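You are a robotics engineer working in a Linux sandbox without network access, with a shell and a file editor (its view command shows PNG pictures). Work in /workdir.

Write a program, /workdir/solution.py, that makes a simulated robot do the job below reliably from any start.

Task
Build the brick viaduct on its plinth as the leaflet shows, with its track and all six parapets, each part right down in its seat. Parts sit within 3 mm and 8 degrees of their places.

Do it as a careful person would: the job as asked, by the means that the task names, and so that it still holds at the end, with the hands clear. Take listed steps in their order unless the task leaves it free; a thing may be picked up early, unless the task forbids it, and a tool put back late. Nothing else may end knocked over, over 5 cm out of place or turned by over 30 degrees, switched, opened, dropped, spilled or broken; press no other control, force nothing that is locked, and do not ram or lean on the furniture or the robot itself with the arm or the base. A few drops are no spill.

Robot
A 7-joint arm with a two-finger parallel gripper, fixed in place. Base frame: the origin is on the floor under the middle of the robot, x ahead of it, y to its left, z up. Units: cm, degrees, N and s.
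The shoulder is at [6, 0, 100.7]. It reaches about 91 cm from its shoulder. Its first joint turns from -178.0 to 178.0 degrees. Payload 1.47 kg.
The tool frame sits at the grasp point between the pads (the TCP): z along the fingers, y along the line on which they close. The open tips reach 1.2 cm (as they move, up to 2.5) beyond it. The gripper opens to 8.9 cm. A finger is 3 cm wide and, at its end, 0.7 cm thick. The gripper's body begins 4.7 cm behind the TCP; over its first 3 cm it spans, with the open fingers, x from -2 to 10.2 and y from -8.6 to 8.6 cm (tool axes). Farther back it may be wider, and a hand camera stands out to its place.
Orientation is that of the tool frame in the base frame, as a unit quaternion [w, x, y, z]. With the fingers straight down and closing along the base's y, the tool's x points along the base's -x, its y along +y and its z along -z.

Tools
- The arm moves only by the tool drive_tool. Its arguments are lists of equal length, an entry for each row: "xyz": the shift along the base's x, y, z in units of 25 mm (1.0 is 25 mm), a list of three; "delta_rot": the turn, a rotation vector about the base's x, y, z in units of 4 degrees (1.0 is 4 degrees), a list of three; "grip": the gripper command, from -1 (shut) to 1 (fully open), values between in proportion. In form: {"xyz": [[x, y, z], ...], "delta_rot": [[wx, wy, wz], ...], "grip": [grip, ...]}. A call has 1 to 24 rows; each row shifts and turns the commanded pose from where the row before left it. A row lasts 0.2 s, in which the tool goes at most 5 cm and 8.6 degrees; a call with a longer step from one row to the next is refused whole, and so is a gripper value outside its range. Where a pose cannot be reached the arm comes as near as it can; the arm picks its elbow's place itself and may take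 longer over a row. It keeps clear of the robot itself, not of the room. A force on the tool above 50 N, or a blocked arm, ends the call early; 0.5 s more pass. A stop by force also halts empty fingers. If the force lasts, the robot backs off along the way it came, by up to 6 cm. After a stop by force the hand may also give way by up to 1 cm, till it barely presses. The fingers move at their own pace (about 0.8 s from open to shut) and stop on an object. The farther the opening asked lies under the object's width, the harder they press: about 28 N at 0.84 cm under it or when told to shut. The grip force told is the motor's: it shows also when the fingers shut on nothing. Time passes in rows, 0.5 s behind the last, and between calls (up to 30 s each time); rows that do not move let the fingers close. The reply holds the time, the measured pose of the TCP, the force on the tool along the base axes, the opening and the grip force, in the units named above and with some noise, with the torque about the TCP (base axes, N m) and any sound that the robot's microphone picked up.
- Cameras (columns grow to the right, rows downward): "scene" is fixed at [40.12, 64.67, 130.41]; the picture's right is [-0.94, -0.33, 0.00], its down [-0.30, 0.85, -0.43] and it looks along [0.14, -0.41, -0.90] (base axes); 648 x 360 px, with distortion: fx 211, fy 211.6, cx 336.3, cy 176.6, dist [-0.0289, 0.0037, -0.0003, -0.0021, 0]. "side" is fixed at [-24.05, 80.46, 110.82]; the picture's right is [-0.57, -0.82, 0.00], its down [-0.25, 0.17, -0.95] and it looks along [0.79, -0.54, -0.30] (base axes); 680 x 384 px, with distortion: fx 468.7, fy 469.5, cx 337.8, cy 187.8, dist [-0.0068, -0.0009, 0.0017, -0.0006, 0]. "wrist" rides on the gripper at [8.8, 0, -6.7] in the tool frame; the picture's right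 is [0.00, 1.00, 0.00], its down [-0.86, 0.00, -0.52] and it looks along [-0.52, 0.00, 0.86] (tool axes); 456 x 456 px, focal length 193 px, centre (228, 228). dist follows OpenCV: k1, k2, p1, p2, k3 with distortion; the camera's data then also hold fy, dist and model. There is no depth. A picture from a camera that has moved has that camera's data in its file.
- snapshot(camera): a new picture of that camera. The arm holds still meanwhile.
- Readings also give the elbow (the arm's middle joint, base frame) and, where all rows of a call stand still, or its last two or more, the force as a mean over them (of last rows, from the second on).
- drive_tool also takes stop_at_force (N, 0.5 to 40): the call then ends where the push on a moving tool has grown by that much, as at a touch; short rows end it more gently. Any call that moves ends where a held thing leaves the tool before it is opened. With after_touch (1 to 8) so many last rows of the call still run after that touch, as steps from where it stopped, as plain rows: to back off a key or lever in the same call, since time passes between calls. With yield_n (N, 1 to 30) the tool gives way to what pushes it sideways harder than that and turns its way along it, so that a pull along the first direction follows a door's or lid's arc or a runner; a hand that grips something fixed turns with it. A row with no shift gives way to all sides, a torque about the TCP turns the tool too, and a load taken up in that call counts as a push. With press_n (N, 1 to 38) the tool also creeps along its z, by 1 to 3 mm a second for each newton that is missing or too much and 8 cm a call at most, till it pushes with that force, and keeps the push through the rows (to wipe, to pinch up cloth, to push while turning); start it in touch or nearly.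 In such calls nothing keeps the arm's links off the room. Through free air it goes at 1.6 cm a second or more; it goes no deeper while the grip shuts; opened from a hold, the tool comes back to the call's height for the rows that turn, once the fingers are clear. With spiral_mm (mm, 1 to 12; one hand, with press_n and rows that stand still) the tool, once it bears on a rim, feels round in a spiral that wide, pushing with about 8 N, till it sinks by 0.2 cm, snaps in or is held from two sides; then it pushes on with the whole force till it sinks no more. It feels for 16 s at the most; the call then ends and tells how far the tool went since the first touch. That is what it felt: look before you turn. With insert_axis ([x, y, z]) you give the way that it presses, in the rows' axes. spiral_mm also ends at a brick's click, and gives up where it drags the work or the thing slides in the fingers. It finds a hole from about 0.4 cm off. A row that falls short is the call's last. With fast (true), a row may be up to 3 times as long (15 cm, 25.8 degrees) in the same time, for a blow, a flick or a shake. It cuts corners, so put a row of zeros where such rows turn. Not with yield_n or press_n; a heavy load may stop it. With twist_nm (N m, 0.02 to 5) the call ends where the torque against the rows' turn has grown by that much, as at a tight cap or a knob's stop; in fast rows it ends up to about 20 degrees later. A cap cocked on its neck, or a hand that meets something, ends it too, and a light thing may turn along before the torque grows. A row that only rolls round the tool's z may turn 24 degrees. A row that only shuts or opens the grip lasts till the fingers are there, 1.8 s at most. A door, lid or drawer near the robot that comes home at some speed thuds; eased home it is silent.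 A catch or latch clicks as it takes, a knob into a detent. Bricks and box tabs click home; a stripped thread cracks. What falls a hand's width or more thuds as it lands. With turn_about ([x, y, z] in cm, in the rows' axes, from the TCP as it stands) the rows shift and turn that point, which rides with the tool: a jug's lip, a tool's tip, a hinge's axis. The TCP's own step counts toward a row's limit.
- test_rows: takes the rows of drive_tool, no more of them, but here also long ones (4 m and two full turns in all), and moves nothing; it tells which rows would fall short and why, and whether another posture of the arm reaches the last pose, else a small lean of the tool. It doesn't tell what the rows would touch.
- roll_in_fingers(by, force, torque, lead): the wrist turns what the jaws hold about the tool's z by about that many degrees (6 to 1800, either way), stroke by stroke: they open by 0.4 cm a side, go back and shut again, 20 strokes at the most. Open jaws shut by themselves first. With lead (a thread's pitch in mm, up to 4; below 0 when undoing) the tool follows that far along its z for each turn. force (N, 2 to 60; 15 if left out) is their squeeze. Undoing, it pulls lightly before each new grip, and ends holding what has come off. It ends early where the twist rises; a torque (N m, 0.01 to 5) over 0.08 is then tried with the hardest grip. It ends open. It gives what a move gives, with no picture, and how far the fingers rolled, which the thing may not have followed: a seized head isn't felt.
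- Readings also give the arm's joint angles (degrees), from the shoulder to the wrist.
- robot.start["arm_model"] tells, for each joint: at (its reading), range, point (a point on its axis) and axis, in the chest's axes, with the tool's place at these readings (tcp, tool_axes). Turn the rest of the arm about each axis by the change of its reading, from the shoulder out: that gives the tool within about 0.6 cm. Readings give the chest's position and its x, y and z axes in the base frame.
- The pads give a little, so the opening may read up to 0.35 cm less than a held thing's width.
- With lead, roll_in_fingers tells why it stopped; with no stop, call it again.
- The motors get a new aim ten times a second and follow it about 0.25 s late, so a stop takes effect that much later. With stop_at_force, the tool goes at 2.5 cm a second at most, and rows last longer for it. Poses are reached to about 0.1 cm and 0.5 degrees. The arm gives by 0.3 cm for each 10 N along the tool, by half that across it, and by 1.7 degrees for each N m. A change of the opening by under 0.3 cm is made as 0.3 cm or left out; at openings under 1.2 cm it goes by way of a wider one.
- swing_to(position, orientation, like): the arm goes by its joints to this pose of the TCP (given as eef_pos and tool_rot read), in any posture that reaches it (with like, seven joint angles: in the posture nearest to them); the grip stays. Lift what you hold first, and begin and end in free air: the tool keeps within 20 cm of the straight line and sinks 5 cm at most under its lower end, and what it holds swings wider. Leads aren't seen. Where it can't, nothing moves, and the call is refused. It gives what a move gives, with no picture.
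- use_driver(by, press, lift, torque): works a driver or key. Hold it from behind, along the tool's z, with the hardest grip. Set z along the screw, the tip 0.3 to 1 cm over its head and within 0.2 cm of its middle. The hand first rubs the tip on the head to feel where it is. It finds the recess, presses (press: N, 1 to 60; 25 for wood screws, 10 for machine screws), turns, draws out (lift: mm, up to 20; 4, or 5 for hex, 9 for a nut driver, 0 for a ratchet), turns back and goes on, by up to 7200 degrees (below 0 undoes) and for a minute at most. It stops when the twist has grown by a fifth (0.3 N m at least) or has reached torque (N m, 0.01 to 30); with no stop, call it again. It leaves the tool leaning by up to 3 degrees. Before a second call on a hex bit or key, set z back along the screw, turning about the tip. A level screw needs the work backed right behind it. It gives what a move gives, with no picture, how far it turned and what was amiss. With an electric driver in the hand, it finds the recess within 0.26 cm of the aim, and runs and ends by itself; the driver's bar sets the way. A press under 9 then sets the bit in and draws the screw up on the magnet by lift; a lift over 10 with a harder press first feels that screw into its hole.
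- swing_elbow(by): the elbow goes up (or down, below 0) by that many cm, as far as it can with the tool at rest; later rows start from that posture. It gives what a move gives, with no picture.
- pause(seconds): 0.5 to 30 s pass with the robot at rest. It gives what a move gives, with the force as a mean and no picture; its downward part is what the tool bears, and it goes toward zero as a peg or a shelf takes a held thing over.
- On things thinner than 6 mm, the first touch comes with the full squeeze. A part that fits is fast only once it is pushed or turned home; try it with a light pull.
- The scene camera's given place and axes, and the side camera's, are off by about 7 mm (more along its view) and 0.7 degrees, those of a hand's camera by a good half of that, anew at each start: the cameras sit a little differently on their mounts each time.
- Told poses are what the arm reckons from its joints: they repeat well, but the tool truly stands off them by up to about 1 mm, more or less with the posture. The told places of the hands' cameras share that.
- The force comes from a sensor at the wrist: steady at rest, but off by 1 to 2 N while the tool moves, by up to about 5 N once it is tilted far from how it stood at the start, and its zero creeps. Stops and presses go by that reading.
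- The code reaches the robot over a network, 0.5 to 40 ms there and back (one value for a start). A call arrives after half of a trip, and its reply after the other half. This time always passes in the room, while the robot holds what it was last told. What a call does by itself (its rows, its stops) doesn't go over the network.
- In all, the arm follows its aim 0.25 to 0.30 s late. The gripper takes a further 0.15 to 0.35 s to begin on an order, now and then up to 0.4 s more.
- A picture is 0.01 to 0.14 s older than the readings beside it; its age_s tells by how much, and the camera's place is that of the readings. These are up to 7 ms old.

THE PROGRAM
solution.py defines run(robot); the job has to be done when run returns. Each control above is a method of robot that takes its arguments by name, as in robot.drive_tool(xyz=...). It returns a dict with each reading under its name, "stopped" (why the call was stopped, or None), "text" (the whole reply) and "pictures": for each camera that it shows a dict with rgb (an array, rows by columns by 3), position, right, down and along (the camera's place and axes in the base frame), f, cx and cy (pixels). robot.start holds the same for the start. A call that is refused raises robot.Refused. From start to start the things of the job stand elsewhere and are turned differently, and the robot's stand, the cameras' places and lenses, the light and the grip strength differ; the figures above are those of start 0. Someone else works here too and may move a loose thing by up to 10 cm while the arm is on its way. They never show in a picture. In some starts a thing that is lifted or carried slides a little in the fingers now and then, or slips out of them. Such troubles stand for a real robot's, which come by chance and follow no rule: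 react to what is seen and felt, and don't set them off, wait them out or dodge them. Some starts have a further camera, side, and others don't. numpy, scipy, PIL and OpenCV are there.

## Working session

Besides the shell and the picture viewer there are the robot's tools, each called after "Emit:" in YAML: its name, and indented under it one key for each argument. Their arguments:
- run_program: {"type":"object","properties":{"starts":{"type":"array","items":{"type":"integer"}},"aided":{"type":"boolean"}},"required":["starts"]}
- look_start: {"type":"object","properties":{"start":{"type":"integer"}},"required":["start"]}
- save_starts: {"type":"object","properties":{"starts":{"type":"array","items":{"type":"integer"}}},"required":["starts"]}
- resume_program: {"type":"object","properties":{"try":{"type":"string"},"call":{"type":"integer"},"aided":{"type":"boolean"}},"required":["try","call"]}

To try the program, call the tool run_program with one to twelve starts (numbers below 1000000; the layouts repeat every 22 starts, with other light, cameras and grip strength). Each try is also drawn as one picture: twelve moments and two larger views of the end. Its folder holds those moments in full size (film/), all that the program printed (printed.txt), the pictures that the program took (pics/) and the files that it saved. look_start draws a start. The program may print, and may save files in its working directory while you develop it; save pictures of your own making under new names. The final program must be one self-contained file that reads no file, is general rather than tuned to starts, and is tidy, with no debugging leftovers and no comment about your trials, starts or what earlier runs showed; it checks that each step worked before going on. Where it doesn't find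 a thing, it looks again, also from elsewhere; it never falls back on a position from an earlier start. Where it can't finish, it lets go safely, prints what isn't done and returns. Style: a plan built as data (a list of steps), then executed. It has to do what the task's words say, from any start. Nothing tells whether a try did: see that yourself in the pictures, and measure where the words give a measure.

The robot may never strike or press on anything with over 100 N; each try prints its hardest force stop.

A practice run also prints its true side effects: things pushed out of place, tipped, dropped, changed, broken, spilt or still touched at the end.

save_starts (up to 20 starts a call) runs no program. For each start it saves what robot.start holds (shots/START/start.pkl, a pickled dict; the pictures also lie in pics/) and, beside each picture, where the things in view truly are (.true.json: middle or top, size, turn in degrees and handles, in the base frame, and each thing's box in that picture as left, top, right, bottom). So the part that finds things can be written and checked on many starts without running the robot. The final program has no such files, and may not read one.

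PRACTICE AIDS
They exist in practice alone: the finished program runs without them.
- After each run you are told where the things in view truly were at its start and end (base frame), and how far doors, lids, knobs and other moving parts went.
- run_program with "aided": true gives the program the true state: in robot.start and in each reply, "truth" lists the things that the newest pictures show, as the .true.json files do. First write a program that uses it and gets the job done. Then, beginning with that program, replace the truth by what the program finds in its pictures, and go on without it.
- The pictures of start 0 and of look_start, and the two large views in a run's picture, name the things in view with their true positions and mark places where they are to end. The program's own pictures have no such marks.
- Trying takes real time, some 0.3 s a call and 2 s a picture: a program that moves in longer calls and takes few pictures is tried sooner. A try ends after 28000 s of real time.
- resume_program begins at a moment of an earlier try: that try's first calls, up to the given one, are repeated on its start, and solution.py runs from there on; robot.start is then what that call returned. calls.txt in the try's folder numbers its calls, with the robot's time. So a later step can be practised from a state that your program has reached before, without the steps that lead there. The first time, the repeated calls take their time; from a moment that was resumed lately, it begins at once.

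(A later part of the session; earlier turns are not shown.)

```bash
cd /workdir && cat src/i_build.py
```

```text
# ------------------------------------------------------------------------------------ the plan

Step = namedtuple("Step", "name kind place rests_on beside")
SPANS = {"left": -9.0, "middle": 0.0, "right": 9.0}
LEGS = ["left abutment", "left pier", "right pier", "right abutment"]

PLAN = [
    Step("left abutment", "abutment", shift(-14.5, 0, 1.4), [], []),
    Step("right abutment", "abutment", shift(14.5, 0, 1.4) @ spin(Z, 180), [], []),
    Step("left pier", "pier", shift(-4.5, 0, 1.4), [], []),
    Step("right pier", "pier", shift(4.5, 0, 1.4), [], []),
    *(Step(f"{span} arch", "arch", shift(x, 0, 7.55), LEGS[i:i + 2], []) for i, (span, x) in enumerate(SPANS.items())),
    Step("middle deck", "deck", shift(0, 0, 11.95), ["middle arch"], []),
    Step("left deck", "deck", shift(-9.04, 0, 11.95), ["left arch"], ["middle deck"]),
    Step("right deck", "deck", shift(9.04, 0, 11.95), ["right arch"], ["middle deck"]),
    Step("left track", "track", shift(-6.8, 0, 12.9), ["left deck", "middle deck"], []),
    Step("right track", "track", shift(6.8, 0, 12.9), ["right deck", "middle deck"], ["left track"]),
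    *(Step(f"{side} {span} parapet", "parapet", shift(x, y, 12.75), [f"{span} deck"], [])
      for side, y in (("far", 2.3), ("near", -2.3)) for span, x in SPANS.items()),
]
PLACES = {step.name: step.place for step in PLAN}

# Offsets to try, in turn, when a part lands on its seat's rim or on a neighbour's end. The second one is
# wide of the seat, and so tells how high the rim is for a part that may have slid in the fingers.
ALONG_FIRST = [(0, 0), (0, 0.4), (0, 0), (-0.15, 0), (0.15, 0), (0, 0.12), (0, -0.12),
               (-0.3, 0), (0.3, 0), (0, 0.24), (0, -0.24)]
ACROSS_FIRST = [(0, 0), (0, 0.3), (0, 0), (0, -0.12), (0, 0.12), (0.15, 0), (-0.15, 0), (0, -0.24), (0, 0.24)]
END_PROBES = np.array([(0, 0), (0, 0), (0.13, 0), (-0.13, 0), (0.26, 0), (-0.26, 0)])

# Per kind: the height over its seat from which it is lined up, how proud the fingers may have to let it go,
# how high it stands on the seat's rim, the height above which it has landed on a neighbour's end instead,
# the rim probes, whether the seat is an open channel, and where along it the part is pressed home.
Fit = namedtuple("Fit", "hover proud rim end_stop probes channel presses")
FITS = {
    "abutment": Fit(1.8, 0, 0.7, np.inf, ALONG_FIRST, False, (-0.5,)),
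    "pier": Fit(1.8, 0, 0.7, np.inf, ALONG_FIRST, False, (0,)),
    "arch": Fit(6.2, 0, 4.7, np.inf, ALONG_FIRST, False, (0,)),
    "deck": Fit(2.0, 0, 0.4, 0.7, ACROSS_FIRST, False, (0,)),
    "track": Fit(2.0, 0.25, 0.38, 0.47, ACROSS_FIRST, True, (-4.5, 4.5)),
    "parapet": Fit(2.4, 0, 0.38, 1.1, ACROSS_FIRST, False, (-2.6, 2.6)),
}
TOO_LOW, TOO_HIGH = -0.15, 0.1
TRIES_PER_STEP = 20
ROUNDS = 3


# --------------------------------------------------------------------------------- doing the job

class Builder:
    def __init__(self, robot):
        self.hand = Hand(robot)
        self.world = World(self.hand, PLAN)
        self.planner = Planner(self.world)
        self.pressed_in_vain = set()

    def seat_of(self, step, view=None):
        """Where the step's part belongs, going by its neighbours, as seen in this view if one is given."""
        world, seats = self.world, []
        guides = [(world.seated[name], PLACES[name]) for name in step.rests_on + step.beside if name in world.seated]
        for guide, place in guides or [(Body(PLINTH, world.site), np.eye(4))]:
            if view:
                others = [body for body in world.fixed() + [self.hand.load] if body.distance(guide) > 1e-6]
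                guide = fit_edges(guide, [view], others, (0.1, 0.1, 0.005, 0.02, 0.02, 0.4), radii=(2.5, 2, 1.5))[0]
            seats += [pose @ invert(place) @ step.place for pose in (guide.pose, guide.pose @ spin(Z, 180))
                      if pose[:3, 0] @ (world.site @ place)[:3, 0] > 0]
        seat = world.site @ step.place
        move = np.mean([(other - seat)[:3, 3] for other in seats], 0) * (0.8, 0.8, 0)
        return shift(move) @ seat @ spin(Z, np.mean([turn_between(seat, other)[2] for other in seats]))

    def check_hold(self, view, skew=False):
        """Finds how the held part sits in the fingers: it may have slid down or swivelled between the pads."""
        hand, world = self.hand, self.world
        load, axes = hand.held.at(view.tool @ hand.held.pose), view.tool[:3, :3]
        known = world.fixed() + world.loose
        evidence = Evidence(world, [view], known, grounded=False)
        pads, down = apply(view.tool, 2 * Z), axes[2, 1] * axes[:, 1] - Z
        poses = np.array([[shift(drop * down) @ about(pads, spin(axes[:, 1], swivel)) @ load.pose
                           for drop in np.arange(0, 2.5, 0.15)] for swivel in range(-12, 13, 3)])
        scores = evidence.score(load, poses.reshape(-1, 4, 4)).reshape(poses.shape[:2])
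        starts = [(load, (0.12, 0.06, 0.05, 0.3, 0.5, 0.4), 0.1)]
        starts += [(load.at(poses[row, scores[row].argmax()]), (0.1, 0.06, 0.12, 0.3, 1.5, 0.4), -0.045 * abs(row - 4))
                   for row in {4, *np.argsort(-scores.max(1))[:3]}]
        starts += [(start, (0.5, 0.2, 0.5, 6, 8, 6), 0.07)
                   for start in ([load, evidence.search(load, reach=0.5, rounds=9)] if skew else [])]
        fits = []
        for start, slack, bonus in starts:
            seen, support = fit_edges(start, [view], known, slack, axes, (2.5, 2, 1.5, 1.5))
            fits.append((support + bonus + 0.3 * evidence.quality(seen)[0], support, seen))
        _, support, seen = max(fits, key=lambda fit: fit[0])
        if DEBUG: DEBUG('hold', hand.held, load.at(invert(view.tool) @ seen.pose), [round(f[0],2) for f in fits]+[support])
        if support > 0.4:
            hand.held = seen.at(invert(view.tool) @ seen.pose)

    def sight(self, body):
        """A last look at a part from where the hand is about to go down on it."""
        view = self.hand.look(self.world.mount)
        others = self.world.fixed() + [other for other in self.world.loose if other is not body]
        seen, support = fit_edges(body, [view], others, (0.15, 0.15, 0.02, 0.3, 0.3, 1), radii=(3, 2, 1.5))
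        if DEBUG: DEBUG('sight', body, seen, support)
        if support < 0.4 and len(view.edges_of(body, others)[0]) > 25:
            raise Setback(f"the {body.kind} is not where it was", body)
        return seen if support > 0.5 else body

    def take(self, transfer):
        hand, world, grasp = self.hand, self.world, transfer.grasp
        self.planner.failed.append(transfer.body.pose @ grasp.pose)
        hand.spread(transfer.opening, world.obstacles())
        hand.travel(transfer.body.pose @ grasp.pose @ shift(0, 0, -STAND_OFF), world.obstacles())
        body = self.sight(transfer.body)
        tool = body.pose @ grasp.pose
        hand.centre_on(tool @ shift(0, 0, -STAND_OFF))
        end, thin = hand.aim @ shift(0, 0, STAND_OFF), body.middle[2] - body.bottom < 0.5
        if hand.drive(shift(0, 0, 0.4 * thin) @ end, step=0.4, touch=5):
            if np.linalg.norm((hand.pose - tool)[:3, 3]) > 0.3:
                raise Setback(f"the fingers met something on the way to the {body.kind}", transfer.body)
            hand.drive(hand.aim @ shift(0, 0, -0.12))
        elif thin:
            body = self.gauge(body, end, world.obstacles(without=[transfer.body]))
        least = grasp.width if grasp.square else body.shape.size[np.abs(grasp.pose[:3, 1]).argmax()]
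        hand.grip(least - 1.3)
        width = hand.reading["width"]
        if not max(least - 0.45, 0.25) < width < grasp.width + 0.3 or hand.reading["grip_force"] < 8:
            raise Setback(f"the fingers missed the {body.kind}", transfer.body)
        held = invert(hand.pose) @ body.pose
        if grasp.square or width < least + 0.03:
            closing = held[:3, np.abs(held[1, :3]).argmax()]
            held = about(apply(held, body.shape.middle), aligning(closing * np.sign(closing[1]), Y)) @ held
            held[1, 3] -= np.mean(pad_contact(body.shape, invert(held) @ shift(0, 0, tip_reach(width)))[:2])
        world.loose.remove(transfer.body)
        hand.held = body.at(held)
        way_out = self.planner.way_out(transfer.body, grasp, world.obstacles())
        if hand.nudge(0, 0, LIFT, step=0.4, touch=20) or (way_out.any() and hand.nudge(way_out, step=0.4, touch=6)):
            world.loose.append(self.let_go(0.4))
            raise Setback(f"the {body.kind} does not come free", world.loose[-1])
        self.planner.forget(transfer.body)

    def gauge(self, body, tool, obstacles):
        """Brings the open fingers to a thin part at a height that is taken from the ground beside it."""
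        hand, rise = self.hand, 0.0
        if clearance(hand.solids(shift(0, 0, -1.2) @ tool), obstacles) < 0:
            rise = hand.feel(obstacles)
            if DEBUG: DEBUG('gauge', round(rise, 2))
        rise = rise if abs(rise) < 0.4 else 0.0
        hand.drive(shift(0, 0, rise) @ tool, step=0.4)
        return body.at(shift(0, 0, rise) @ body.pose)

    def let_go(self, side, sweep=False):
        """Opens a little and draws back; returns the part where it was left.

        With sweep, the open fingers first push it to and fro, so that it drops off its seat's rim.
        """
        hand = self.hand
        body = hand.load
        hand.grip(max(hand.reading["width"] + 0.1 + 2 * side, 1.3))
        if sweep:
            low = shift(0, 0, -0.2) @ hand.aim
            hand.drive(*(low @ shift(0, y, 0) for y in (0, side + 0.22, -side - 0.2, side + 0.05, 0)), step=0.15)
        hand.drive(hand.aim @ shift(0, 0, -STAND_OFF), step=1.0)
        return body

    def put_down_here(self):
        """Lowers the held part onto whatever is under it, and lets go."""
        self.hand.feel(self.world.obstacles(), beyond=3.0)
        self.world.loose.append(self.let_go(0.6))

    def stand(self, wish=None, skew=False):
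        """Stands the held part on the board, at the wished place if it can, and looks how it has come to rest."""
        hand, world = self.hand, self.world
        hand.drive(*(pose for pose, _ in hand.arm.rise(hand.aim, hand.angles, hand.aim[2, 3] + 2)))
        self.check_hold(hand.look(world.mount), skew)
        grasp = Grasp(invert(hand.held.pose), hand.reading["width"], True, 0)
        spots = self.planner.free_spots(hand.load)
        if wish is not None:
            spots.insert(0, shift(*(wish.middle - world.site[:3, 3]) * (1, 1, 0)) @ world.site)
        place = self.planner.place_for(hand.load, grasp, spots)
        if place is None:
            self.put_down_here()
            raise Setback("there is no good place to put a part down", world.loose[-1])
        goal = place[1]
        hand.travel(shift(0, 0, 3) @ goal @ invert(hand.held.pose), world.obstacles())
        self.check_hold(hand.look(world.mount))
        hand.drive(shift(0, 0, 2.5) @ goal @ invert(hand.held.pose), step=0.4, touch=3)
        rise = hand.feel(world.obstacles(), beyond=1.0)
        if DEBUG: DEBUG('stand', hand.load, round(rise, 2))
        body = self.let_go(0.6)
        world.loose.append(levelled(body, world.site[2, 3]))
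        world.inspect(world.loose[-1])

    def insert(self, step, goal):
        """Lines the held part up over its seat and lowers it, feeling round if it lands on the rim."""
        hand, world, fit = self.hand, self.world, FITS[step.kind]
        flip = spin(Z, 180 * (goal[:3, 0] @ self.seat_of(step)[:3, 0] < 0))
        hand.travel(shift(0, 0, fit.hover) @ goal @ invert(hand.held.pose), world.obstacles())
        rims, on_end = [], 0
        while len(rims) < len(fit.probes) and on_end < len(END_PROBES):
            view = hand.look(world.mount)
            self.check_hold(view)
            seat = self.seat_of(step, view)
            tool = seat @ shift(*END_PROBES[on_end] + fit.probes[len(rims)], 0) @ flip @ invert(hand.held.pose)
            hover = shift(0, 0, fit.hover) @ tool
            if np.linalg.norm(turn_between(hand.aim, tool)) > 15 or clearance(hand.solids(hover), world.obstacles()) < -0.3:
                break
            hand.centre_on(hover)
            gap = hand.sink_to(tool[2, 3])
            if DEBUG: DEBUG('insert', step, [on_end, len(rims)], gap, '', seat)
            sunk = gap < 0.6 * fit.rim or hand.pose[2, 3] < max(rims, default=-np.inf) - 0.75 * fit.rim
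            if sunk or (fit.channel and gap < fit.end_stop):
                return self.let_go(0.4, sweep=not sunk)
            if gap > fit.end_stop:
                on_end += 1
            else:
                rims.append(hand.pose[2, 3])
            hand.nudge(0, 0, hover[2, 3] - hand.aim[2, 3], step=1.0)
        raise Setback(f"the {step.name} does not go into its seat", part(step.kind, goal))

    def touch_top(self, body, along, obstacles):
        """Presses on a part with the shut fingers, which stay there; tells how much higher it is than thought."""
        hand = self.hand
        top = apply(body.pose, body.shape.hull[1] * Z + along * X)
        lengthwise = body.pose[:3, 0] * (1, 1, 0) * np.sign(body.pose[:3, 0] @ hand.aim[:3, 0])
        above = shift(top + (1.3 + tip_reach(0)) * Z) @ frame(np.column_stack(
            [unit(lengthwise), np.cross(-Z, unit(lengthwise)), -Z]))
        if np.linalg.norm(turn_between(hand.aim, above)) < 45 and np.linalg.norm((above - hand.aim)[:3, 3]) < 10:
            hand.drive(shift(0, 0, max(above[2, 3] - hand.aim[2, 3], 0)) @ hand.aim, above, step=2.0)
        else:
            hand.travel(above, obstacles)
        hand.grip(0)
        return hand.feel(obstacles)

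    def press(self, body, along, obstacles):
        """Presses a part down and, if it stands a little proud, rubs it to and fro till it sinks in."""
        hand = self.hand
        rise = self.touch_top(body, along, obstacles)
        if TOO_HIGH < rise < 0.9 and not FITS[body.kind].channel:
            if DEBUG: DEBUG('rub', round(rise, 2))
            rubs = [(0, 0), (0, 0.3), (0, -0.3), (0, 0), (0.3, 0), (-0.3, 0), (0, 0)]
            hand.drive(*(hand.aim @ shift(*rub, 0.12) for rub in rubs), step=0.15)
            hand.nudge(0, 0, 0.6)
            rise = hand.feel(obstacles)
        return rise

    def press_home(self, body):
        """Presses on a part in its seat; tells whether it stands at the right height wherever it is pressed on."""
        obstacles = np.concatenate([self.world.obstacles(), body.solids()])
        rises = [self.press(body, along, obstacles) for along in FITS[body.kind].presses]
        self.hand.nudge(0, 0, 3)
        if DEBUG: DEBUG('judge', None, body, 0, rises)
        return TOO_LOW < min(rises) and max(rises) < TOO_HIGH

    def verify(self, step, body):
        """Makes sure that a part is in its seat and right down; if not, it counts as loose."""
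        world, down = self.world, self.press_home(body)
        world.unseat(step.name)
        off = invert(world.site @ step.place) @ body.pose
        if not down or (FITS[step.kind].channel and (abs(off[0, 3]) > 0.2 or abs(off[1, 0]) > 0.03)):
            world.loose.append(body)
            self.pressed_in_vain.add(step.name)
            raise Setback(f"the {step.name} is not right in its seat", body)
        world.seated[step.name] = body
        world.trust(step.name)

    def as_seated(self, step, body):
        """A part that has been let go in its seat, where the hand camera now shows it."""
        hand, world = self.hand, self.world
        body = levelled(body, (world.site @ step.place)[2, 3])
        return fit_edges(body, [hand.look(world.mount)], world.fixed(), (0.1, 0.1, 0.005, 0.02, 0.02, 0.5),
                         radii=(2.5, 2, 1.5))[0]

    def verify_doubted(self):
        """Presses once more what may have been hit or has not shown, once nothing can be lying on it."""
        world = self.world
        if not world.missing() and not any(map(world.is_at_viaduct, world.loose)):
            for step in world.top_steps():
                if step.name in world.doubted:
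                    self.verify(step, world.seated[step.name])

    def drag(self, body, tool, move):
        """Presses the shut fingers on a part and slides it along."""
        hand, world = self.hand, self.world
        hand.spread(0, world.obstacles())
        hand.travel(shift(0, 0, 3) @ tool, world.obstacles())
        if np.isfinite(hand.feel(world.obstacles(), beyond=1.0)):
            hand.nudge(0, 0, -0.1)
            world.loose.remove(body)
            body = body.at(shift(hand.wipe(move, 4)) @ body.pose)
            world.loose.append(body)
        world.inspect(body)

    def carry_out(self, move, step):
        if isinstance(move, Drag):
            self.drag(*move)
            return
        self.take(move)
        if move.seats:
            self.verify(step, self.as_seated(step, self.insert(step, move.goal)))
        else:
            self.stand(move.body.at(move.goal), skew=not move.grasp.square)

    def advance(self, step, attempt):
        """Moves one part: into the step's seat, or else to where that is easier."""
        world, planner, proud = self.world, self.planner, FITS[step.kind].proud
        seat = part(step.kind, self.seat_of(step))
        above = seat.at(shift(0, 0, 0.5) @ seat.pose).hull()
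        in_the_way = [body for body in world.loose if clearance(body.solids(), above) < 0]
        if not in_the_way and step.kind in world.missing() and self.press_home(seat):
            world.seated[step.name] = seat
            return
        if not in_the_way and not any(body.kind == step.kind for body in world.loose):
            raise Setback(f"no {step.kind} is in sight")
        body = in_the_way[0] if in_the_way else planner.easiest(step.kind, seat.pose, proud)
        if (body.kind == step.kind and step.name not in self.pressed_in_vain and tilt_of(body.pose[:3, 2]) < 10
                and body.offset(seat) < 0.9):
            world.loose.remove(body)
            self.verify(step, self.as_seated(step, body))
            return
        self.pressed_in_vain.discard(step.name)
        if body.pose[2, 2] < 0.9999 and body not in world.fresh and not (body := world.inspect(body, 50 * attempt)):
            return
        clear_seat = body.kind != step.kind or (attempt % 4 == 3 and world.is_aloft(body))
        move = planner.aside(body, [seat.middle]) if clear_seat else None
        if move is None and body.kind == step.kind:
            move = planner.choose(body, seat.pose, proud)
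        if DEBUG: DEBUG('plan', step, body, move)
        if move is None:
            planner.failed.append(shift(body.middle))
            raise Setback(f"the {body.kind} can be neither grasped nor pushed", body)
        self.carry_out(move, step)

    def recover(self, setback, attempt):
        """Frees the hand, and looks for whatever has gone astray."""
        hand, world = self.hand, self.world
        if hand.held is not None:
            self.stand()
        else:
            hand.grip(max(hand.reading["width"] + 1.2 * (hand.reading["grip_force"] > 5), hand.order))
            with contextlib.suppress(Setback):
                hand.drive(hand.aim @ shift(0, 0, -STAND_OFF), step=1.0)
        if setback.body is None or world.is_at_viaduct(setback.body):
            world.doubted |= set(world.seated)
        if setback.body is not None:
            world.inspect(setback.body, 50 * attempt)
        elif not world.missing():
            world.look_over(turn=25 * attempt)
        for look in (world.survey, world.look_over):
            if world.missing() or world.belied:
                look(turn=25 * attempt)

    def carefully(self, action, attempt):
        """Does an action, and clears up after it if it goes wrong; tells whether it went well."""
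        try:
            action()
            return True
        except Setback as first:
            setback = first
        for retry in range(3):
            print(setback)
            try:
                self.recover(setback, attempt + retry)
                break
            except Setback as further:
                setback = further
        if self.hand.held is not None:
            self.put_down_here()
        return False

    def check_over(self, attempt):
        """Looks the viaduct over, and presses what is then in doubt."""
        self.world.look_over(turn=30 * attempt)
        self.verify_doubted()

    def explore(self):
        """Finds the board and the parts, from other viewpoints if that goes wrong."""
        for attempt in range(ROUNDS - 1):
            try:
                return self.world.explore(turn=20 * attempt)
            except Setback as setback:
                print(setback)
                self.withdraw()
        return self.world.explore(turn=-20)

    def build(self):
        """Works through the plan, and again through whatever a check then finds amiss."""
        world, tries = self.world, Counter()
        self.explore()
        for attempt in range(ROUNDS):
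            while step := next((step for step in world.open_steps() if tries[step.name] < TRIES_PER_STEP), None):
                self.carefully(lambda: self.advance(step, tries[step.name]), tries[step.name])
                self.carefully(self.verify_doubted, tries[step.name])
                tries[step.name] += 1 if any(body.kind == step.kind for body in world.loose) else 5
            if self.carefully(lambda: self.check_over(attempt), attempt) and not world.open_steps():
                return
            tries = Counter({name: min(count, TRIES_PER_STEP - 4) for name, count in tries.items()})

    def withdraw(self):
        """Lets go of whatever is held, and lifts the open hand clear."""
        hand = self.hand
        if hand.held is not None:
            self.put_down_here()
        hand.drive(*(pose for pose, _ in hand.arm.rise(hand.aim, hand.angles, hand.robot.start["eef_pos"][2])))
        hand.grip(OPEN)


def run(robot):
    builder = Builder(robot)
    for action in (builder.build, builder.withdraw):
        try:
            action()
        except (Setback, robot.Refused) as trouble:
            print(f"given up: {trouble}")
    left = [step.name for step in PLAN if step.name not in builder.world.seated]
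    print("not done: " + ", ".join(left) if left else "the viaduct is built")
```

```bash
cd /workdir && cat src/a_geom.py src/b_kit.py src/c_hand.py
```

```text
"""Builds the brick viaduct: finds each part, turns it upright if need be, seats it, checks it.

Lengths are in cm. A pose is a 4x4 matrix in the base frame. The "site" is the frame of the kit's
board: its origin lies on the board under the plinth's middle, x runs along the viaduct, y away
from the robot and z up. A part's frame has its origin in the middle of its foot.
"""
import contextlib
import functools
import itertools
from collections import Counter, namedtuple

import cv2
import numpy as np
from scipy.spatial.transform import Rotation

cv2.setNumThreads(1)
RANDOM = np.random.default_rng(0)

# ------------------------------------------------------------------------------------ geometry

X, Y, Z = np.eye(3)
CORNERS = np.array(list(itertools.product((0, 1), repeat=3)))


def frame(rotation=np.eye(3), position=(0, 0, 0)):
    pose = np.eye(4)
    pose[:3, :3], pose[:3, 3] = rotation, position
    return pose


def shift(*offset):
    return frame(position=np.ravel(offset))


def spin(axis, degrees=1.0):
    return frame(cv2.Rodrigues(np.radians(np.asarray(axis, float) * degrees))[0])


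def invert(pose):
    return frame(pose[:3, :3].T, -pose[:3, 3] @ pose[:3, :3])


def apply(pose, points):
    return points @ pose[:3, :3].T + pose[:3, 3]


def about(point, motion):
    """The motion, carried out about a point instead of the origin."""
    return shift(point) @ motion @ shift(-np.asarray(point))


def unit(vector):
    return vector / (np.linalg.norm(vector, axis=-1, keepdims=True) + 1e-12)


def turn_between(start, end):
    """The rotation vector, in degrees, that takes one pose's orientation to the other's."""
    return np.degrees(Rotation.from_matrix(end[:3, :3] @ start[:3, :3].T).as_rotvec())


def tilt_of(direction):
    return np.degrees(np.arccos(np.clip(direction[2], -1, 1)))


def aligning(source, target):
    """The least turn that takes one direction to another."""
    axis = np.cross(source, target)
    return spin(unit(axis), np.degrees(np.arctan2(np.linalg.norm(axis), source @ target)))


def box_corners(boxes):
    return boxes[..., :1, :] + CORNERS * (boxes[..., 1:, :] - boxes[..., :1, :])


def within(boxes, points):
    return ((points[:, None] > boxes[:, 0]) & (points[:, None] < boxes[:, 1])).all(2)


def hidden(boxes, points, eye):
    """Which of the points the boxes hide from the eye."""
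    ray = eye - points
    ray[np.abs(ray) < 1e-9] = 1e-9
    enter, leave = 0.0, 1.0
    for axis in range(3):
        low, high = ((boxes[:, side, axis, None] - points[:, axis]) / ray[:, axis] for side in (0, 1))
        enter = np.maximum(enter, np.minimum(low, high))
        leave = np.minimum(leave, np.maximum(low, high))
    return (leave > enter).any(0)


def solids(boxes, poses):
    """Boxes put at poses, as rows of middle, half sizes and the three axes."""
    poses = np.reshape(poses, (-1, 4, 4))
    rows = np.empty((len(poses), len(boxes), 5, 3))
    rows[:, :, 0] = np.einsum("pij,bj->pbi", poses[:, :3, :3], boxes.mean(1)) + poses[:, None, :3, 3]
    rows[:, :, 1] = (boxes[:, 1] - boxes[:, 0]) / 2
    rows[:, :, 2:] = poses[:, None, :3, :3].transpose(0, 1, 3, 2)
    return rows.reshape(-1, 5, 3)


def clearance(these, those, enough=3.0):
    """The least gap between two sets of solids, by separating axes; below zero they overlap."""
    def bounds(rows, margin):
        extent = np.einsum("na,nai->in", rows[:, 1], np.abs(rows[:, 2:])) + margin
        return np.ascontiguousarray([rows[:, 0].T - extent, rows[:, 0].T + extent])

    def gap_along(axes):
        gap = np.abs(axes @ (a[:, 0] - b[:, 0])[..., None])
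        for rows in (a, b):
            gap -= np.abs(axes @ rows[:, 2:].transpose(0, 2, 1)) @ rows[:, 1, :, None]
        return gap[..., 0]

    (low, high), (other_low, other_high) = bounds(these, enough)[..., None], bounds(those, 0)[:, :, None]
    i, j = np.nonzero(((low < other_high) & (high > other_low)).all(0))
    a, b = these[i], those[j]
    gaps = gap_along(np.concatenate([a[:, 2:], b[:, 2:]], 1)).max(1)
    a, b, gaps = (rows[gaps < enough] for rows in (a, b, gaps))
    if not len(gaps):
        return enough
    crossed = np.cross(a[:, 2:, None], b[:, None, 2:]).reshape(-1, 9, 3)
    skew = np.where(np.linalg.norm(crossed, axis=2) > 1e-3, gap_along(unit(crossed)), -np.inf)
    return min(enough, np.maximum(gaps, skew.max(1)).min())


def free_fall(these, those, limit):
    """How far the first solids can sink before they meet the others, up to about the limit."""
    these, fall = these.copy(), 0.0
    while fall < limit and (gap := clearance(these, those)) > 0.003:
        these[:, 0, 2] -= gap
        fall += gap
    return fall


# ------------------------------------------------------------------------------------- the kit

BOARD, GRAVEL, BRICK, STONE, TABLE, WOOD, GRASS = range(7)
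BOARD_THICKNESS = 1.2
BOARD_X, BOARD_Y = (-43.0, 43.0), (-20.5, 11.5)
TABLE_FRONT = -25.0


def block(x, y, z, material=BRICK):
    """One box; a single number stands for a span from minus to plus that much."""
    spans = [sorted(span) if np.ndim(span) else (-span, span) for span in (x, y, z)]
    return [(np.transpose(spans), material)]


def pair(x, y, z, material=BRICK):
    """A box and its mirror image across y = 0."""
    return block(x, y, z, material) + block(x, np.negative(y), z, material)


def holed(length, width, z, holes, material):
    """A slab with holes, each given as (x of its middle, half length, half width)."""
    blocks, start = [], -length
    for middle, half, wide in holes:
        blocks += block((start, middle - half), width, z, material)
        blocks += pair((middle - half, middle + half), (wide, width), z, material)
        start = middle + half
    return blocks + block((start, length), width, z, material)


class Shape:
    """A union of boxes, with sample points along its edges and on its skin."""

    def __init__(self, blocks, step=0.4):
        self.boxes = np.array([box for box, _ in blocks], float)
        self.materials = np.array([material for _, material in blocks])
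        self.hull = np.array([self.boxes[:, 0].min(0), self.boxes[:, 1].max(0)])
        self.middle, self.size = self.hull.mean(0), self.hull[1] - self.hull[0]
        self.corners, self.face = box_corners(self.boxes).reshape(-1, 3), self.size.prod() / self.size.min()
        self.step, self.edges = step, self._edge_samples(step)
        self.skin, self.fine_skin = self._skin_samples(600), self._skin_samples(6000)

    def material_at(self, points):
        hits = within(self.boxes, points)
        return np.where(hits.any(1), self.materials[hits.argmax(1)], -1)

    def _edge_samples(self, step):
        """Rows of point, direction and the way out of the body."""
        rows = []
        for (low, high), axis in itertools.product(self.boxes, range(3)):
            along, first, second = np.roll(np.eye(3), -axis, 0)
            count = max(1, round((high - low)[axis] / step))
            share = (np.arange(count)[:, None] + 0.5) / count * along
            points = low + (high - low) * np.vstack([share + c for c in CORNERS if not c[axis]])
            quarters = np.array([first + second, first - second, -first - second, second - first])
            around = np.array([self.material_at(points + 0.004 * q) for q in quarters]).T
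            filled = (around >= 0).sum(1)
            seam = (filled == 2) & (np.where(around >= 0, around, GRASS).min(1) < around.max(1))
            out = unit((around < 0) @ quarters)
            rows.append(np.stack([points, 0 * points + along, out], 1)[(filled % 2 == 1) | seam])
        rows = np.concatenate(rows)
        return rows[np.unique(rows[:, :2].round(2).reshape(-1, 6), axis=0, return_index=True)[1]]

    def _skin_samples(self, tries):
        """Points, normals, materials, and the area that each point stands for."""
        sizes = self.boxes[:, 1] - self.boxes[:, 0]
        areas = (sizes.prod(1, keepdims=True) / sizes).ravel()
        box, axis = np.divmod(np.searchsorted(np.cumsum(areas), (np.arange(tries) + 0.5) / tries * areas.sum()), 3)
        share = (np.arange(tries)[:, None] * (0.8191725, 0.6710436, 0.5497005) + 0.5) % 1
        side = np.arange(tries) % 2
        share[np.arange(tries), axis] = side
        points, normals = self.boxes[box, 0] + share * sizes[box], np.eye(3)[axis] * (2 * side[:, None] - 1)
        outer = self.material_at(points + 0.004 * normals) < 0
        return points[outer], normals[outer], self.materials[box][outer], 2 * areas.sum() / tries


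def arch_shape(length=4.14, width=2.0, radius=3.62):
    steps = radius * np.sin(np.radians(np.linspace(0, 65, 7)))
    blocks = holed(length, width, (4.35, 4.8), [(0, 2.0, 1.18)], BRICK) + block(length, width, (steps[-1], 4.35))
    for low, high in zip(steps, steps[1:]):
        for side in (-1, 1):
            blocks += block((side * np.sqrt(radius ** 2 - low ** 2), side * length), width, (low, high))
    shape = Shape(blocks)
    x, y, z = shape.edges[:, 0].T
    stepped = (z > 0.01) & (z < 4.0) & (np.abs(x) < length - 0.01)
    vault = [[(radius * np.cos(a), side * width, radius * np.sin(a)), (-np.sin(a), 0, np.cos(a)),
              unit(np.array([-np.cos(a), side, -np.sin(a)]))]
             for a in np.linspace(0.1, np.pi - 0.1, 26) for side in (-1, 1)]
    shape.edges = np.concatenate([shape.edges[~stepped], vault])
    return shape


SHAPES = {
    "abutment": Shape(
        block(2.0, 2.45, (0, 6.15)) + block((-2.0, 1.15), 2.45, (6.15, 10.9))
        + pair((1.15, 2.0), (2.1, 2.45), (6.15, 10.9)) + block((-2.0, 0.85), 2.45, (10.9, 11.5), STONE)
        + block((-2.0, 0.85), 1.25, (11.5, 12.0), GRAVEL) + pair((-2.0, 0.85), (0.44, 0.56), (12.0, 12.27), GRAVEL)
        + pair((-2.0, 0.85), (2.0, 2.6), (11.5, 12.88))
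        + pair((-2.0, 0.85), (2.0, 2.6), (12.88, 12.9), STONE), 0.5),
    "pier": Shape(
        block(1.0, 2.45, (0, 6.15)) + pair(1.0, (2.08, 2.45), (6.15, 10.9)) + block(0.25, 2.08, (6.15, 10.9)), 0.5),
    "arch": arch_shape(),
    "deck": Shape(
        block(1.95, 1.1, (0, 0.4), STONE) + block(4.46, 2.8, (0.4, 0.8), STONE)
        + block(4.46, 1.3, (0.8, 0.95), STONE)
        + pair(4.46, (1.3, 2.03), (0.8, 1.2), STONE) + pair(4.46, (2.57, 2.8), (0.8, 1.2), STONE)
        + pair((4.0, 4.46), (2.03, 2.57), (0.8, 1.2), STONE) + pair((-4.0, -4.46), (2.03, 2.57), (0.8, 1.2), STONE)),
    "track": Shape(block(6.73, 1.25, (0, 0.57), GRAVEL) + pair(6.73, (0.44, 0.56), (0.57, 0.76), GRAVEL)),
    "parapet": Shape(
        block(4.0, 0.25, (0, 0.4)) + block(4.39, 0.29, (0.4, 1.68)) + block(4.39, 0.29, (1.68, 1.7), STONE), 0.3),
}

SOCKETS = [(-14.5, 2.02, 2.46), (-4.5, 1.02, 2.46), (4.5, 1.02, 2.46), (14.5, 2.02, 2.46)]
LAWN = Shape(holed(17.8, 5.0, (1.4, 2.2), SOCKETS, GRASS), 0.6)
PLINTH = Shape(holed(17.8, 5.0, (1.4, 2.2), SOCKETS, GRASS) + block(18.0, 5.2, (0, 1.4)), 0.6)
RACK = Shape(holed(10.8, 0.8, (0, 0.7), [(-5.9, 4.05, 0.3), (5.9, 4.05, 0.3)], WOOD))
STAND = Shape(block(0.4, 1.8, (0, 0.7), WOOD))
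BOARD_TILES = Shape([tile for xs in itertools.pairwise(np.linspace(*BOARD_X, 9))
                     for ys in itertools.pairwise(np.linspace(*BOARD_Y, 4))
                     for tile in block(xs, ys, (-0.01, 0), BOARD)], 5)
LEAFLET = Shape(block(22, (0, 12), (0, 34)), 5)


class Body:
    """A shape at a pose."""

    def __init__(self, shape, pose, kind=None):
        self.shape, self.pose, self.kind = shape, pose, kind

    def at(self, pose):
        return Body(self.shape, pose, self.kind)

    @property
    def middle(self):
        return apply(self.pose, self.shape.middle)

    @property
    def bottom(self):
        return apply(self.pose, self.shape.corners)[:, 2].min()

    def hull(self):
        return solids(self.shape.hull[None], self.pose)

    def solids(self):
        return solids(self.shape.boxes, self.pose)

    def ways_round(self):
        """The poses in which a part looks and fits the same."""
        return [self] if self.kind == "abutment" else [self, self.at(self.pose @ spin(Z, 180))]

    def distance(self, other):
        """How far the same corner of two poses lies apart at most."""
        corners = box_corners(self.shape.hull)
        return np.linalg.norm(apply(self.pose, corners) - apply(other.pose, corners), axis=1).max()

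    def offset(self, other):
        """The distance to the other pose, whichever way round that fits better."""
        return min(map(self.distance, other.ways_round()))


def part(kind, pose):
    return Body(SHAPES[kind], pose, kind)


def fixtures(site):
    """What is fast to the board: the parapet racks, the track stands and the plinth."""
    return ([Body(RACK, site @ shift(31.5, y, 0)) for y in (-9, -13, -17)]
            + [Body(STAND, site @ shift(x, -15.5, 0)) for x in (-12.5, -4.5, 4.5, 12.5)] + [Body(PLINTH, site)])


# ------------------------------------------------------------------------------------ the hand

OPEN = 8.89
CAMERA_MOUNT = frame(np.array([(0, 1, 0), (-0.8557, 0, -0.5174), (-0.5174, 0, 0.8557)]).T, (8.66, 0, -6.76))


def tip_reach(opening):
    """How far the finger tips stand beyond the TCP; the linkage swings them out as they shut."""
    return np.sqrt(5.5 ** 2 - (opening / 2 - 0.9) ** 2) - 3.0


def finger_boxes(opening, shut=None):
    """The fingers and their links, or the room they sweep between two openings."""
    shut = opening if shut is None else shut
    inner, outer, tip, root = shut / 2, opening / 2, tip_reach(shut), tip_reach(opening)
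    knuckle = 5.6 + 0.49 * opening - 0.0125 * opening ** 2
    blocks = (pair(1.5, (inner, outer + 0.78), (root - 1.0, tip))
              + pair(1.5, (inner, outer + 1.15), (root - 3.0, tip - 1.0))
              + pair(1.6, (inner, outer + 2.6), (root - 4.4, root - 3.0))
              + pair(1.6, (0, outer + 3.7), (root - 5.4, root - 4.4))
              + pair(1.2, (0, knuckle), (-8.6, root - 5.4)))
    return np.array([box for box, _ in blocks])


PALM_BOXES = np.array([box for box, _ in
                       block(2.6, 5.3, (-7.7, -4.7)) + block(3.9, 5.4, (-15, -7.7))
                       + block((0, 10.3), 1.6, (-5.8, -4.7)) + block((0, 11.3), 1.6, (-12.5, -5.8))
                       + block((-5.6, 0), 2.2, (-12.7, -8.1))
                       + block(4.8, 6.5, (-30, -15))])


@functools.cache
def hand_boxes(opening, shut=None):
    return np.concatenate([finger_boxes(opening, shut), PALM_BOXES])
```

```bash
cd /workdir && cat src/f_arm.py
```

```text
# ------------------------------------------------------------------------------------- the arm

class Setback(Exception):
    """Something went otherwise than planned; it names the body, if any, that needs a fresh look."""

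    def __init__(self, message, body=None):
        super().__init__(message)
        self.body = body


class Arm:
    """The arm's kinematics, with the elbow up and in the arm's plane."""
    DRIVEN = [0, 1, 3, 4, 5, 6]

    def __init__(self, start):
        model, chest = start["arm_model"], frame(np.transpose(start["chest axes"]), start["chest position"])
        self.zero, self.limits = np.array(model["at"]), np.array(model["range"]) + (5, -5)
        self.limits[3] = 42, 158
        self.points, self.axes = apply(chest, np.array(model["point"])), np.array(model["axis"]) @ chest[:3, :3].T
        self.tool = chest @ frame(np.transpose(model["tool_axes"]), model["tcp"])

    def forward(self, angles):
        """The tool's pose, and each joint's place and axis."""
        pose, points, axes = np.eye(4), np.empty((7, 3)), np.empty((7, 3))
        for joint, (point, axis, angle) in enumerate(zip(self.points, self.axes, angles - self.zero)):
            points[joint], axes[joint] = apply(pose, point), pose[:3, :3] @ axis
            turn = spin(axis, angle)
            turn[:3, 3] = point - turn[:3, :3] @ point
            pose = pose @ turn
        return pose @ self.tool, points, axes

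    def solve(self, pose, near=None):
        """Joint angles for the pose, or None."""
        if near is None:
            x, y = (pose[:3, 3] - 25 * pose[:3, 2] - self.points[0])[:2]
            angles = np.array([np.degrees(np.arctan2(y, x)), 10, 0, 100, 0, 70, 0])
            tool, _, axes = self.forward(angles)
            angles[6] = turn_between(aligning(tool[:3, 2], pose[:3, 2]) @ tool, pose) @ pose[:3, 2] * (axes[6] @ tool[:3, 2])
        else:
            angles = np.array(near, float)
        for _ in range(25):
            tool, points, axes = self.forward(angles)
            error = np.r_[pose[:3, 3] - tool[:3, 3], 30 * cv2.Rodrigues(pose[:3, :3] @ tool[:3, :3].T)[0][:, 0]]
            if np.abs(error).max() < 0.03:
                angles[6] = (angles[6] + 180) % 360 - 180 if near is None else angles[6]
                return angles if ((angles > self.limits[:, 0]) & (angles < self.limits[:, 1])).all() else None
            moves = np.hstack([np.cross(axes, tool[:3, 3] - points), 30 * axes])[self.DRIVEN]
            step = np.degrees(moves @ np.linalg.solve(moves.T @ moves + np.eye(6), error))
            angles[self.DRIVEN] += step * min(1, 25 / np.abs(step).max())
            angles[3] = min(angles[3], self.limits[3, 1] + 1)
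            if angles[3] < self.limits[3, 0] - 15:
                break
        return None

    def strain(self, angles):
        """A cost for postures that are nearly stretched, folded or wound up."""
        return max(angles[3] - 145, 55 - angles[3], 20 - abs(angles[5]), abs(angles[6]) - 155, 0) / 15

    def forearm(self, angles):
        _, points, axes = self.forward(angles)
        along = points[4] - points[3]
        pose = frame(np.column_stack([np.cross(axes[3], unit(along)), axes[3], unit(along)]), points[3])
        return solids(np.array([[(-5.5, -7, 0), (5.5, 7, np.linalg.norm(along) + 5)]]), pose)

    def rise(self, pose, angles, height):
        """Poses and angles on a way straight up to that height, drawn in where the reach ends."""
        way = [(pose, angles)]
        while pose[2, 3] < height - 0.5:
            inward = unit((self.points[0] - pose[:3, 3]) * (1, 1, 0))
            for pull in (0, 0.7, 1.5, 3, -1.5):
                above = shift(pull * inward + min(3, height - pose[2, 3]) * Z) @ pose
                if (solved := self.solve(above, angles)) is not None:
                    break
            else:
                break
            pose, angles = above, solved
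            way.append((pose, angles))
        return way


def between(start, end, step=1.0):
    """Poses along the straight way from one pose to another, ends included."""
    move, turn = end[:3, 3] - start[:3, 3], turn_between(start, end)
    count = int(np.ceil(max(np.linalg.norm(move) / step, np.linalg.norm(turn) / 8, 1e-3)))
    return [shift(share * move) @ about(start[:3, 3], spin(turn, share)) @ start for share in np.linspace(0, 1, count + 1)]


class Hand:
    """Moves the hand, and keeps the commanded pose and what is held (as a body in the tool frame)."""

    def __init__(self, robot):
        self.robot, self.arm, self.reading = robot, Arm(robot.start), robot.start
        self.aim, self.order, self.held = self.pose, OPEN, None

    @property
    def pose(self):
        return pose_of(self.reading)

    @property
    def angles(self):
        return np.array(self.reading["joint angles"])

    @property
    def load(self):
        return self.held.at(self.pose @ self.held.pose)

    def solids(self, poses):
        rows = solids(hand_boxes(self.reading["width"]), poses)
        return rows if self.held is None else np.concatenate([rows, solids(self.held.shape.boxes, poses @ self.held.pose)])

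    def _note(self, reading):
        self.reading = reading
        let_slip = reading["width"] < self.order + 0.2 or "left the tool" in (reading["stopped"] or "")
        if self.held is not None and let_slip:
            lost, self.held = self.load, None
            raise Setback(f"the {lost.kind} has left the fingers", lost)

    def _rows(self, rows, **options):
        return self.robot.drive_tool(xyz=[list(move / 2.5) for move, _ in rows],
                                     delta_rot=[list(turn / 4) for _, turn in rows],
                                     grip=[2 * self.order / OPEN - 1] * len(rows), **options)

    def drive(self, *goals, step=4.0, touch=None):
        """Goes straight from pose to pose. With touch, it ends at that force, and tells whether it did."""
        way = [self.aim]
        for goal in goals:
            way += between(way[-1], goal, step)[1:]
        for first in range(0, len(way) - 1, 24):
            leg = way[first:first + 25]
            reading = self._rows([(b[:3, 3] - a[:3, 3], turn_between(a, b)) for a, b in itertools.pairwise(leg)],
                                 **({"stop_at_force": touch} if touch else {}))
            self.aim, reached = leg[-1], pose_of(reading)
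            if touch and reading["stopped"]:
                along = unit(leg[-1][:3, 3] - leg[0][:3, 3])
                self.aim = shift(along * (along @ (reached - self.aim)[:3, 3])) @ self.aim
            elif reading["stopped"] or np.linalg.norm((reached - self.aim)[:3, 3]) > 1:
                self.aim = reached
                self._note(reading)
                raise Setback("the hand fell short")
            self._note(reading)
            if reading["stopped"]:
                return True
        return False

    def nudge(self, *offset, **options):
        return self.drive(shift(*offset) @ self.aim, **options)

    def sink_to(self, level, beyond=0.4):
        """Sinks till it touches, gently near the level where that is due; tells how much higher it was."""
        for stop, step in ((level + 1.0, 0.3), (level - beyond, 0.12)):
            if self.aim[2, 3] > stop + 0.1 and self.nudge(0, 0, stop - self.aim[2, 3], step=step, touch=2.5):
                return self.pose[2, 3] - level
        return -np.inf

    def feel(self, obstacles, beyond=0.4):
        """Sinks onto the obstacles; tells how much higher they are than thought."""
        return self.sink_to(self.aim[2, 3] - free_fall(self.solids(self.aim), obstacles, 60), beyond)

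    def wipe(self, move, force):
        """Slides along while it presses down with that force, and lifts off; tells how far it came."""
        start, count = self.pose, int(np.ceil(np.linalg.norm(move) / 0.5))
        for done in range(0, count, 24):
            if self._rows([(move / count, np.zeros(3))] * min(count - done, 24),
                          press_n=force, insert_axis=[0, 0, -1], stop_at_force=15)["stopped"]:
                break
        self.reading = self._rows([(2.5 * Z, np.zeros(3))] * 2)
        self.aim = self.pose
        return (self.aim - start)[:3, 3] * (1, 1, 0)

    def centre_on(self, goal):
        """Goes to a pose and takes out what the arm has missed it by."""
        self.drive(goal, step=2.0)
        miss = (goal - self.pose)[:3, 3]
        if np.linalg.norm(miss[:2]) > 0.06:
            self.nudge(miss)

    def grip(self, opening):
        opening, self.held = float(np.clip(opening, 0, OPEN)), None
        if opening != self.order:
            self.order = opening
            self.reading = self._rows([(np.zeros(3), np.zeros(3))])

    def spread(self, opening, obstacles):
        """Sets the opening, after rising as far as the fingers need to have room for that."""
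        swept = hand_boxes(*sorted((opening, self.reading["width"]), reverse=True))
        way = [pose for pose, _ in self.arm.rise(self.aim, self.angles, self.aim[2, 3] + 24)]
        tight = [index for index, pose in enumerate(way) if clearance(solids(swept, pose), obstacles, 0.7) < 0.6]
        if tight and opening != self.order:
            self.drive(*way[1:tight[-1] + 2], step=3.5)
        self.grip(opening)

    def _swing(self, arc, angles):
        """Swings by the joints to the arc's end, or else follows the arc by rows."""
        x, y, z, w = Rotation.from_matrix(arc[-1][:3, :3]).as_quat()
        try:
            reading = self.robot.swing_to(position=list(arc[-1][:3, 3]), orientation=[w, x, y, z], like=list(angles))
        except self.robot.Refused:
            self.drive(*arc[1:], step=3.5)
            return
        self.aim = pose_of(reading) if reading["stopped"] else arc[-1]
        self._note(reading)
        if reading["stopped"]:
            raise Setback("a swing was stopped")

    def travel(self, goal, obstacles):
        """Swings to a pose, rising first and sinking last no more than the obstacles need."""
        if (final := self.arm.solve(goal)) is None:
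            raise Setback("a pose is out of reach")
        lowest = min(self.aim[2, 3], goal[2, 3])
        for height in lowest + np.arange(0, 37, 4):
            up, down = self.arm.rise(self.aim, self.angles, height), self.arm.rise(goal, final, height)
            start, (top, end) = up[-1][1], down[-1]
            count = int(np.abs(end - start).max() / 4) + 3
            arc = np.array([self.arm.forward(angles)[0] for angles in np.linspace(start, end, count)[:-1]] + [top])
            if clearance(self.solids(arc), obstacles) > (2.0 if count > 8 else 1.2):
                self.drive(*(pose for pose, _ in up[1:]), step=3.5)
                self._swing(arc, end)
                self._descend([pose for pose, _ in down[-2::-1]])
                return
        raise Setback("there is no free way")

    def _descend(self, way):
        """Comes down by these poses; with a load the last two gently, as it may have slid or dropped."""
        gentle = way[-2:] if self.held is not None else []
        self.drive(*way[:len(way) - len(gentle)], step=3.5)
        if self.drive(*gentle, step=0.5, touch=6):
            raise Setback(f"the {self.held.kind} has met something on its way down", self.load)

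    def look(self, mount):
        return wrist_view(self.robot.snapshot(camera="wrist")["pictures"]["wrist"], self.reading, mount)

    def viewpoint(self, target, eye, obstacles):
        """The handiest tool pose that has the camera near the eye and the target clear of the fingers."""
        inward = unit((self.arm.points[0] - eye) * (1, 1, 0))
        for offset in (0, 3 * inward, -4 * inward, 6 * inward + 2 * Z, 5 * Z, 10 * inward + 3 * Z, 15 * inward + 3 * Z):
            options = []
            for heading, tilt in itertools.product(range(0, 360, 20), (0, 12, 24, 36, 48)):
                turn = spin(Z, heading) @ spin(X, 180) @ spin(Y, tilt)
                pose = shift(eye + offset - apply(turn, CAMERA_MOUNT[:3, 3])) @ turn
                x, y, z = apply(invert(pose @ CAMERA_MOUNT), target)
                aside, below = np.degrees(np.arctan2((x, y), z))
                if abs(aside) < 22 and -30 < below < 2:
                    roll = np.linalg.norm(turn_between(self.aim, pose))
                    options.append((abs(aside) / 15 + abs(below + 12) / 15 + tilt / 40 + roll / 70, pose))
            for _, pose in sorted(options, key=lambda option: option[0]):
                if clearance(self.solids(pose), obstacles) > 2.2 and (angles := self.arm.solve(pose)) is not None:
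                    if self.arm.strain(angles) < 0.8:
                        return pose
        return None
```

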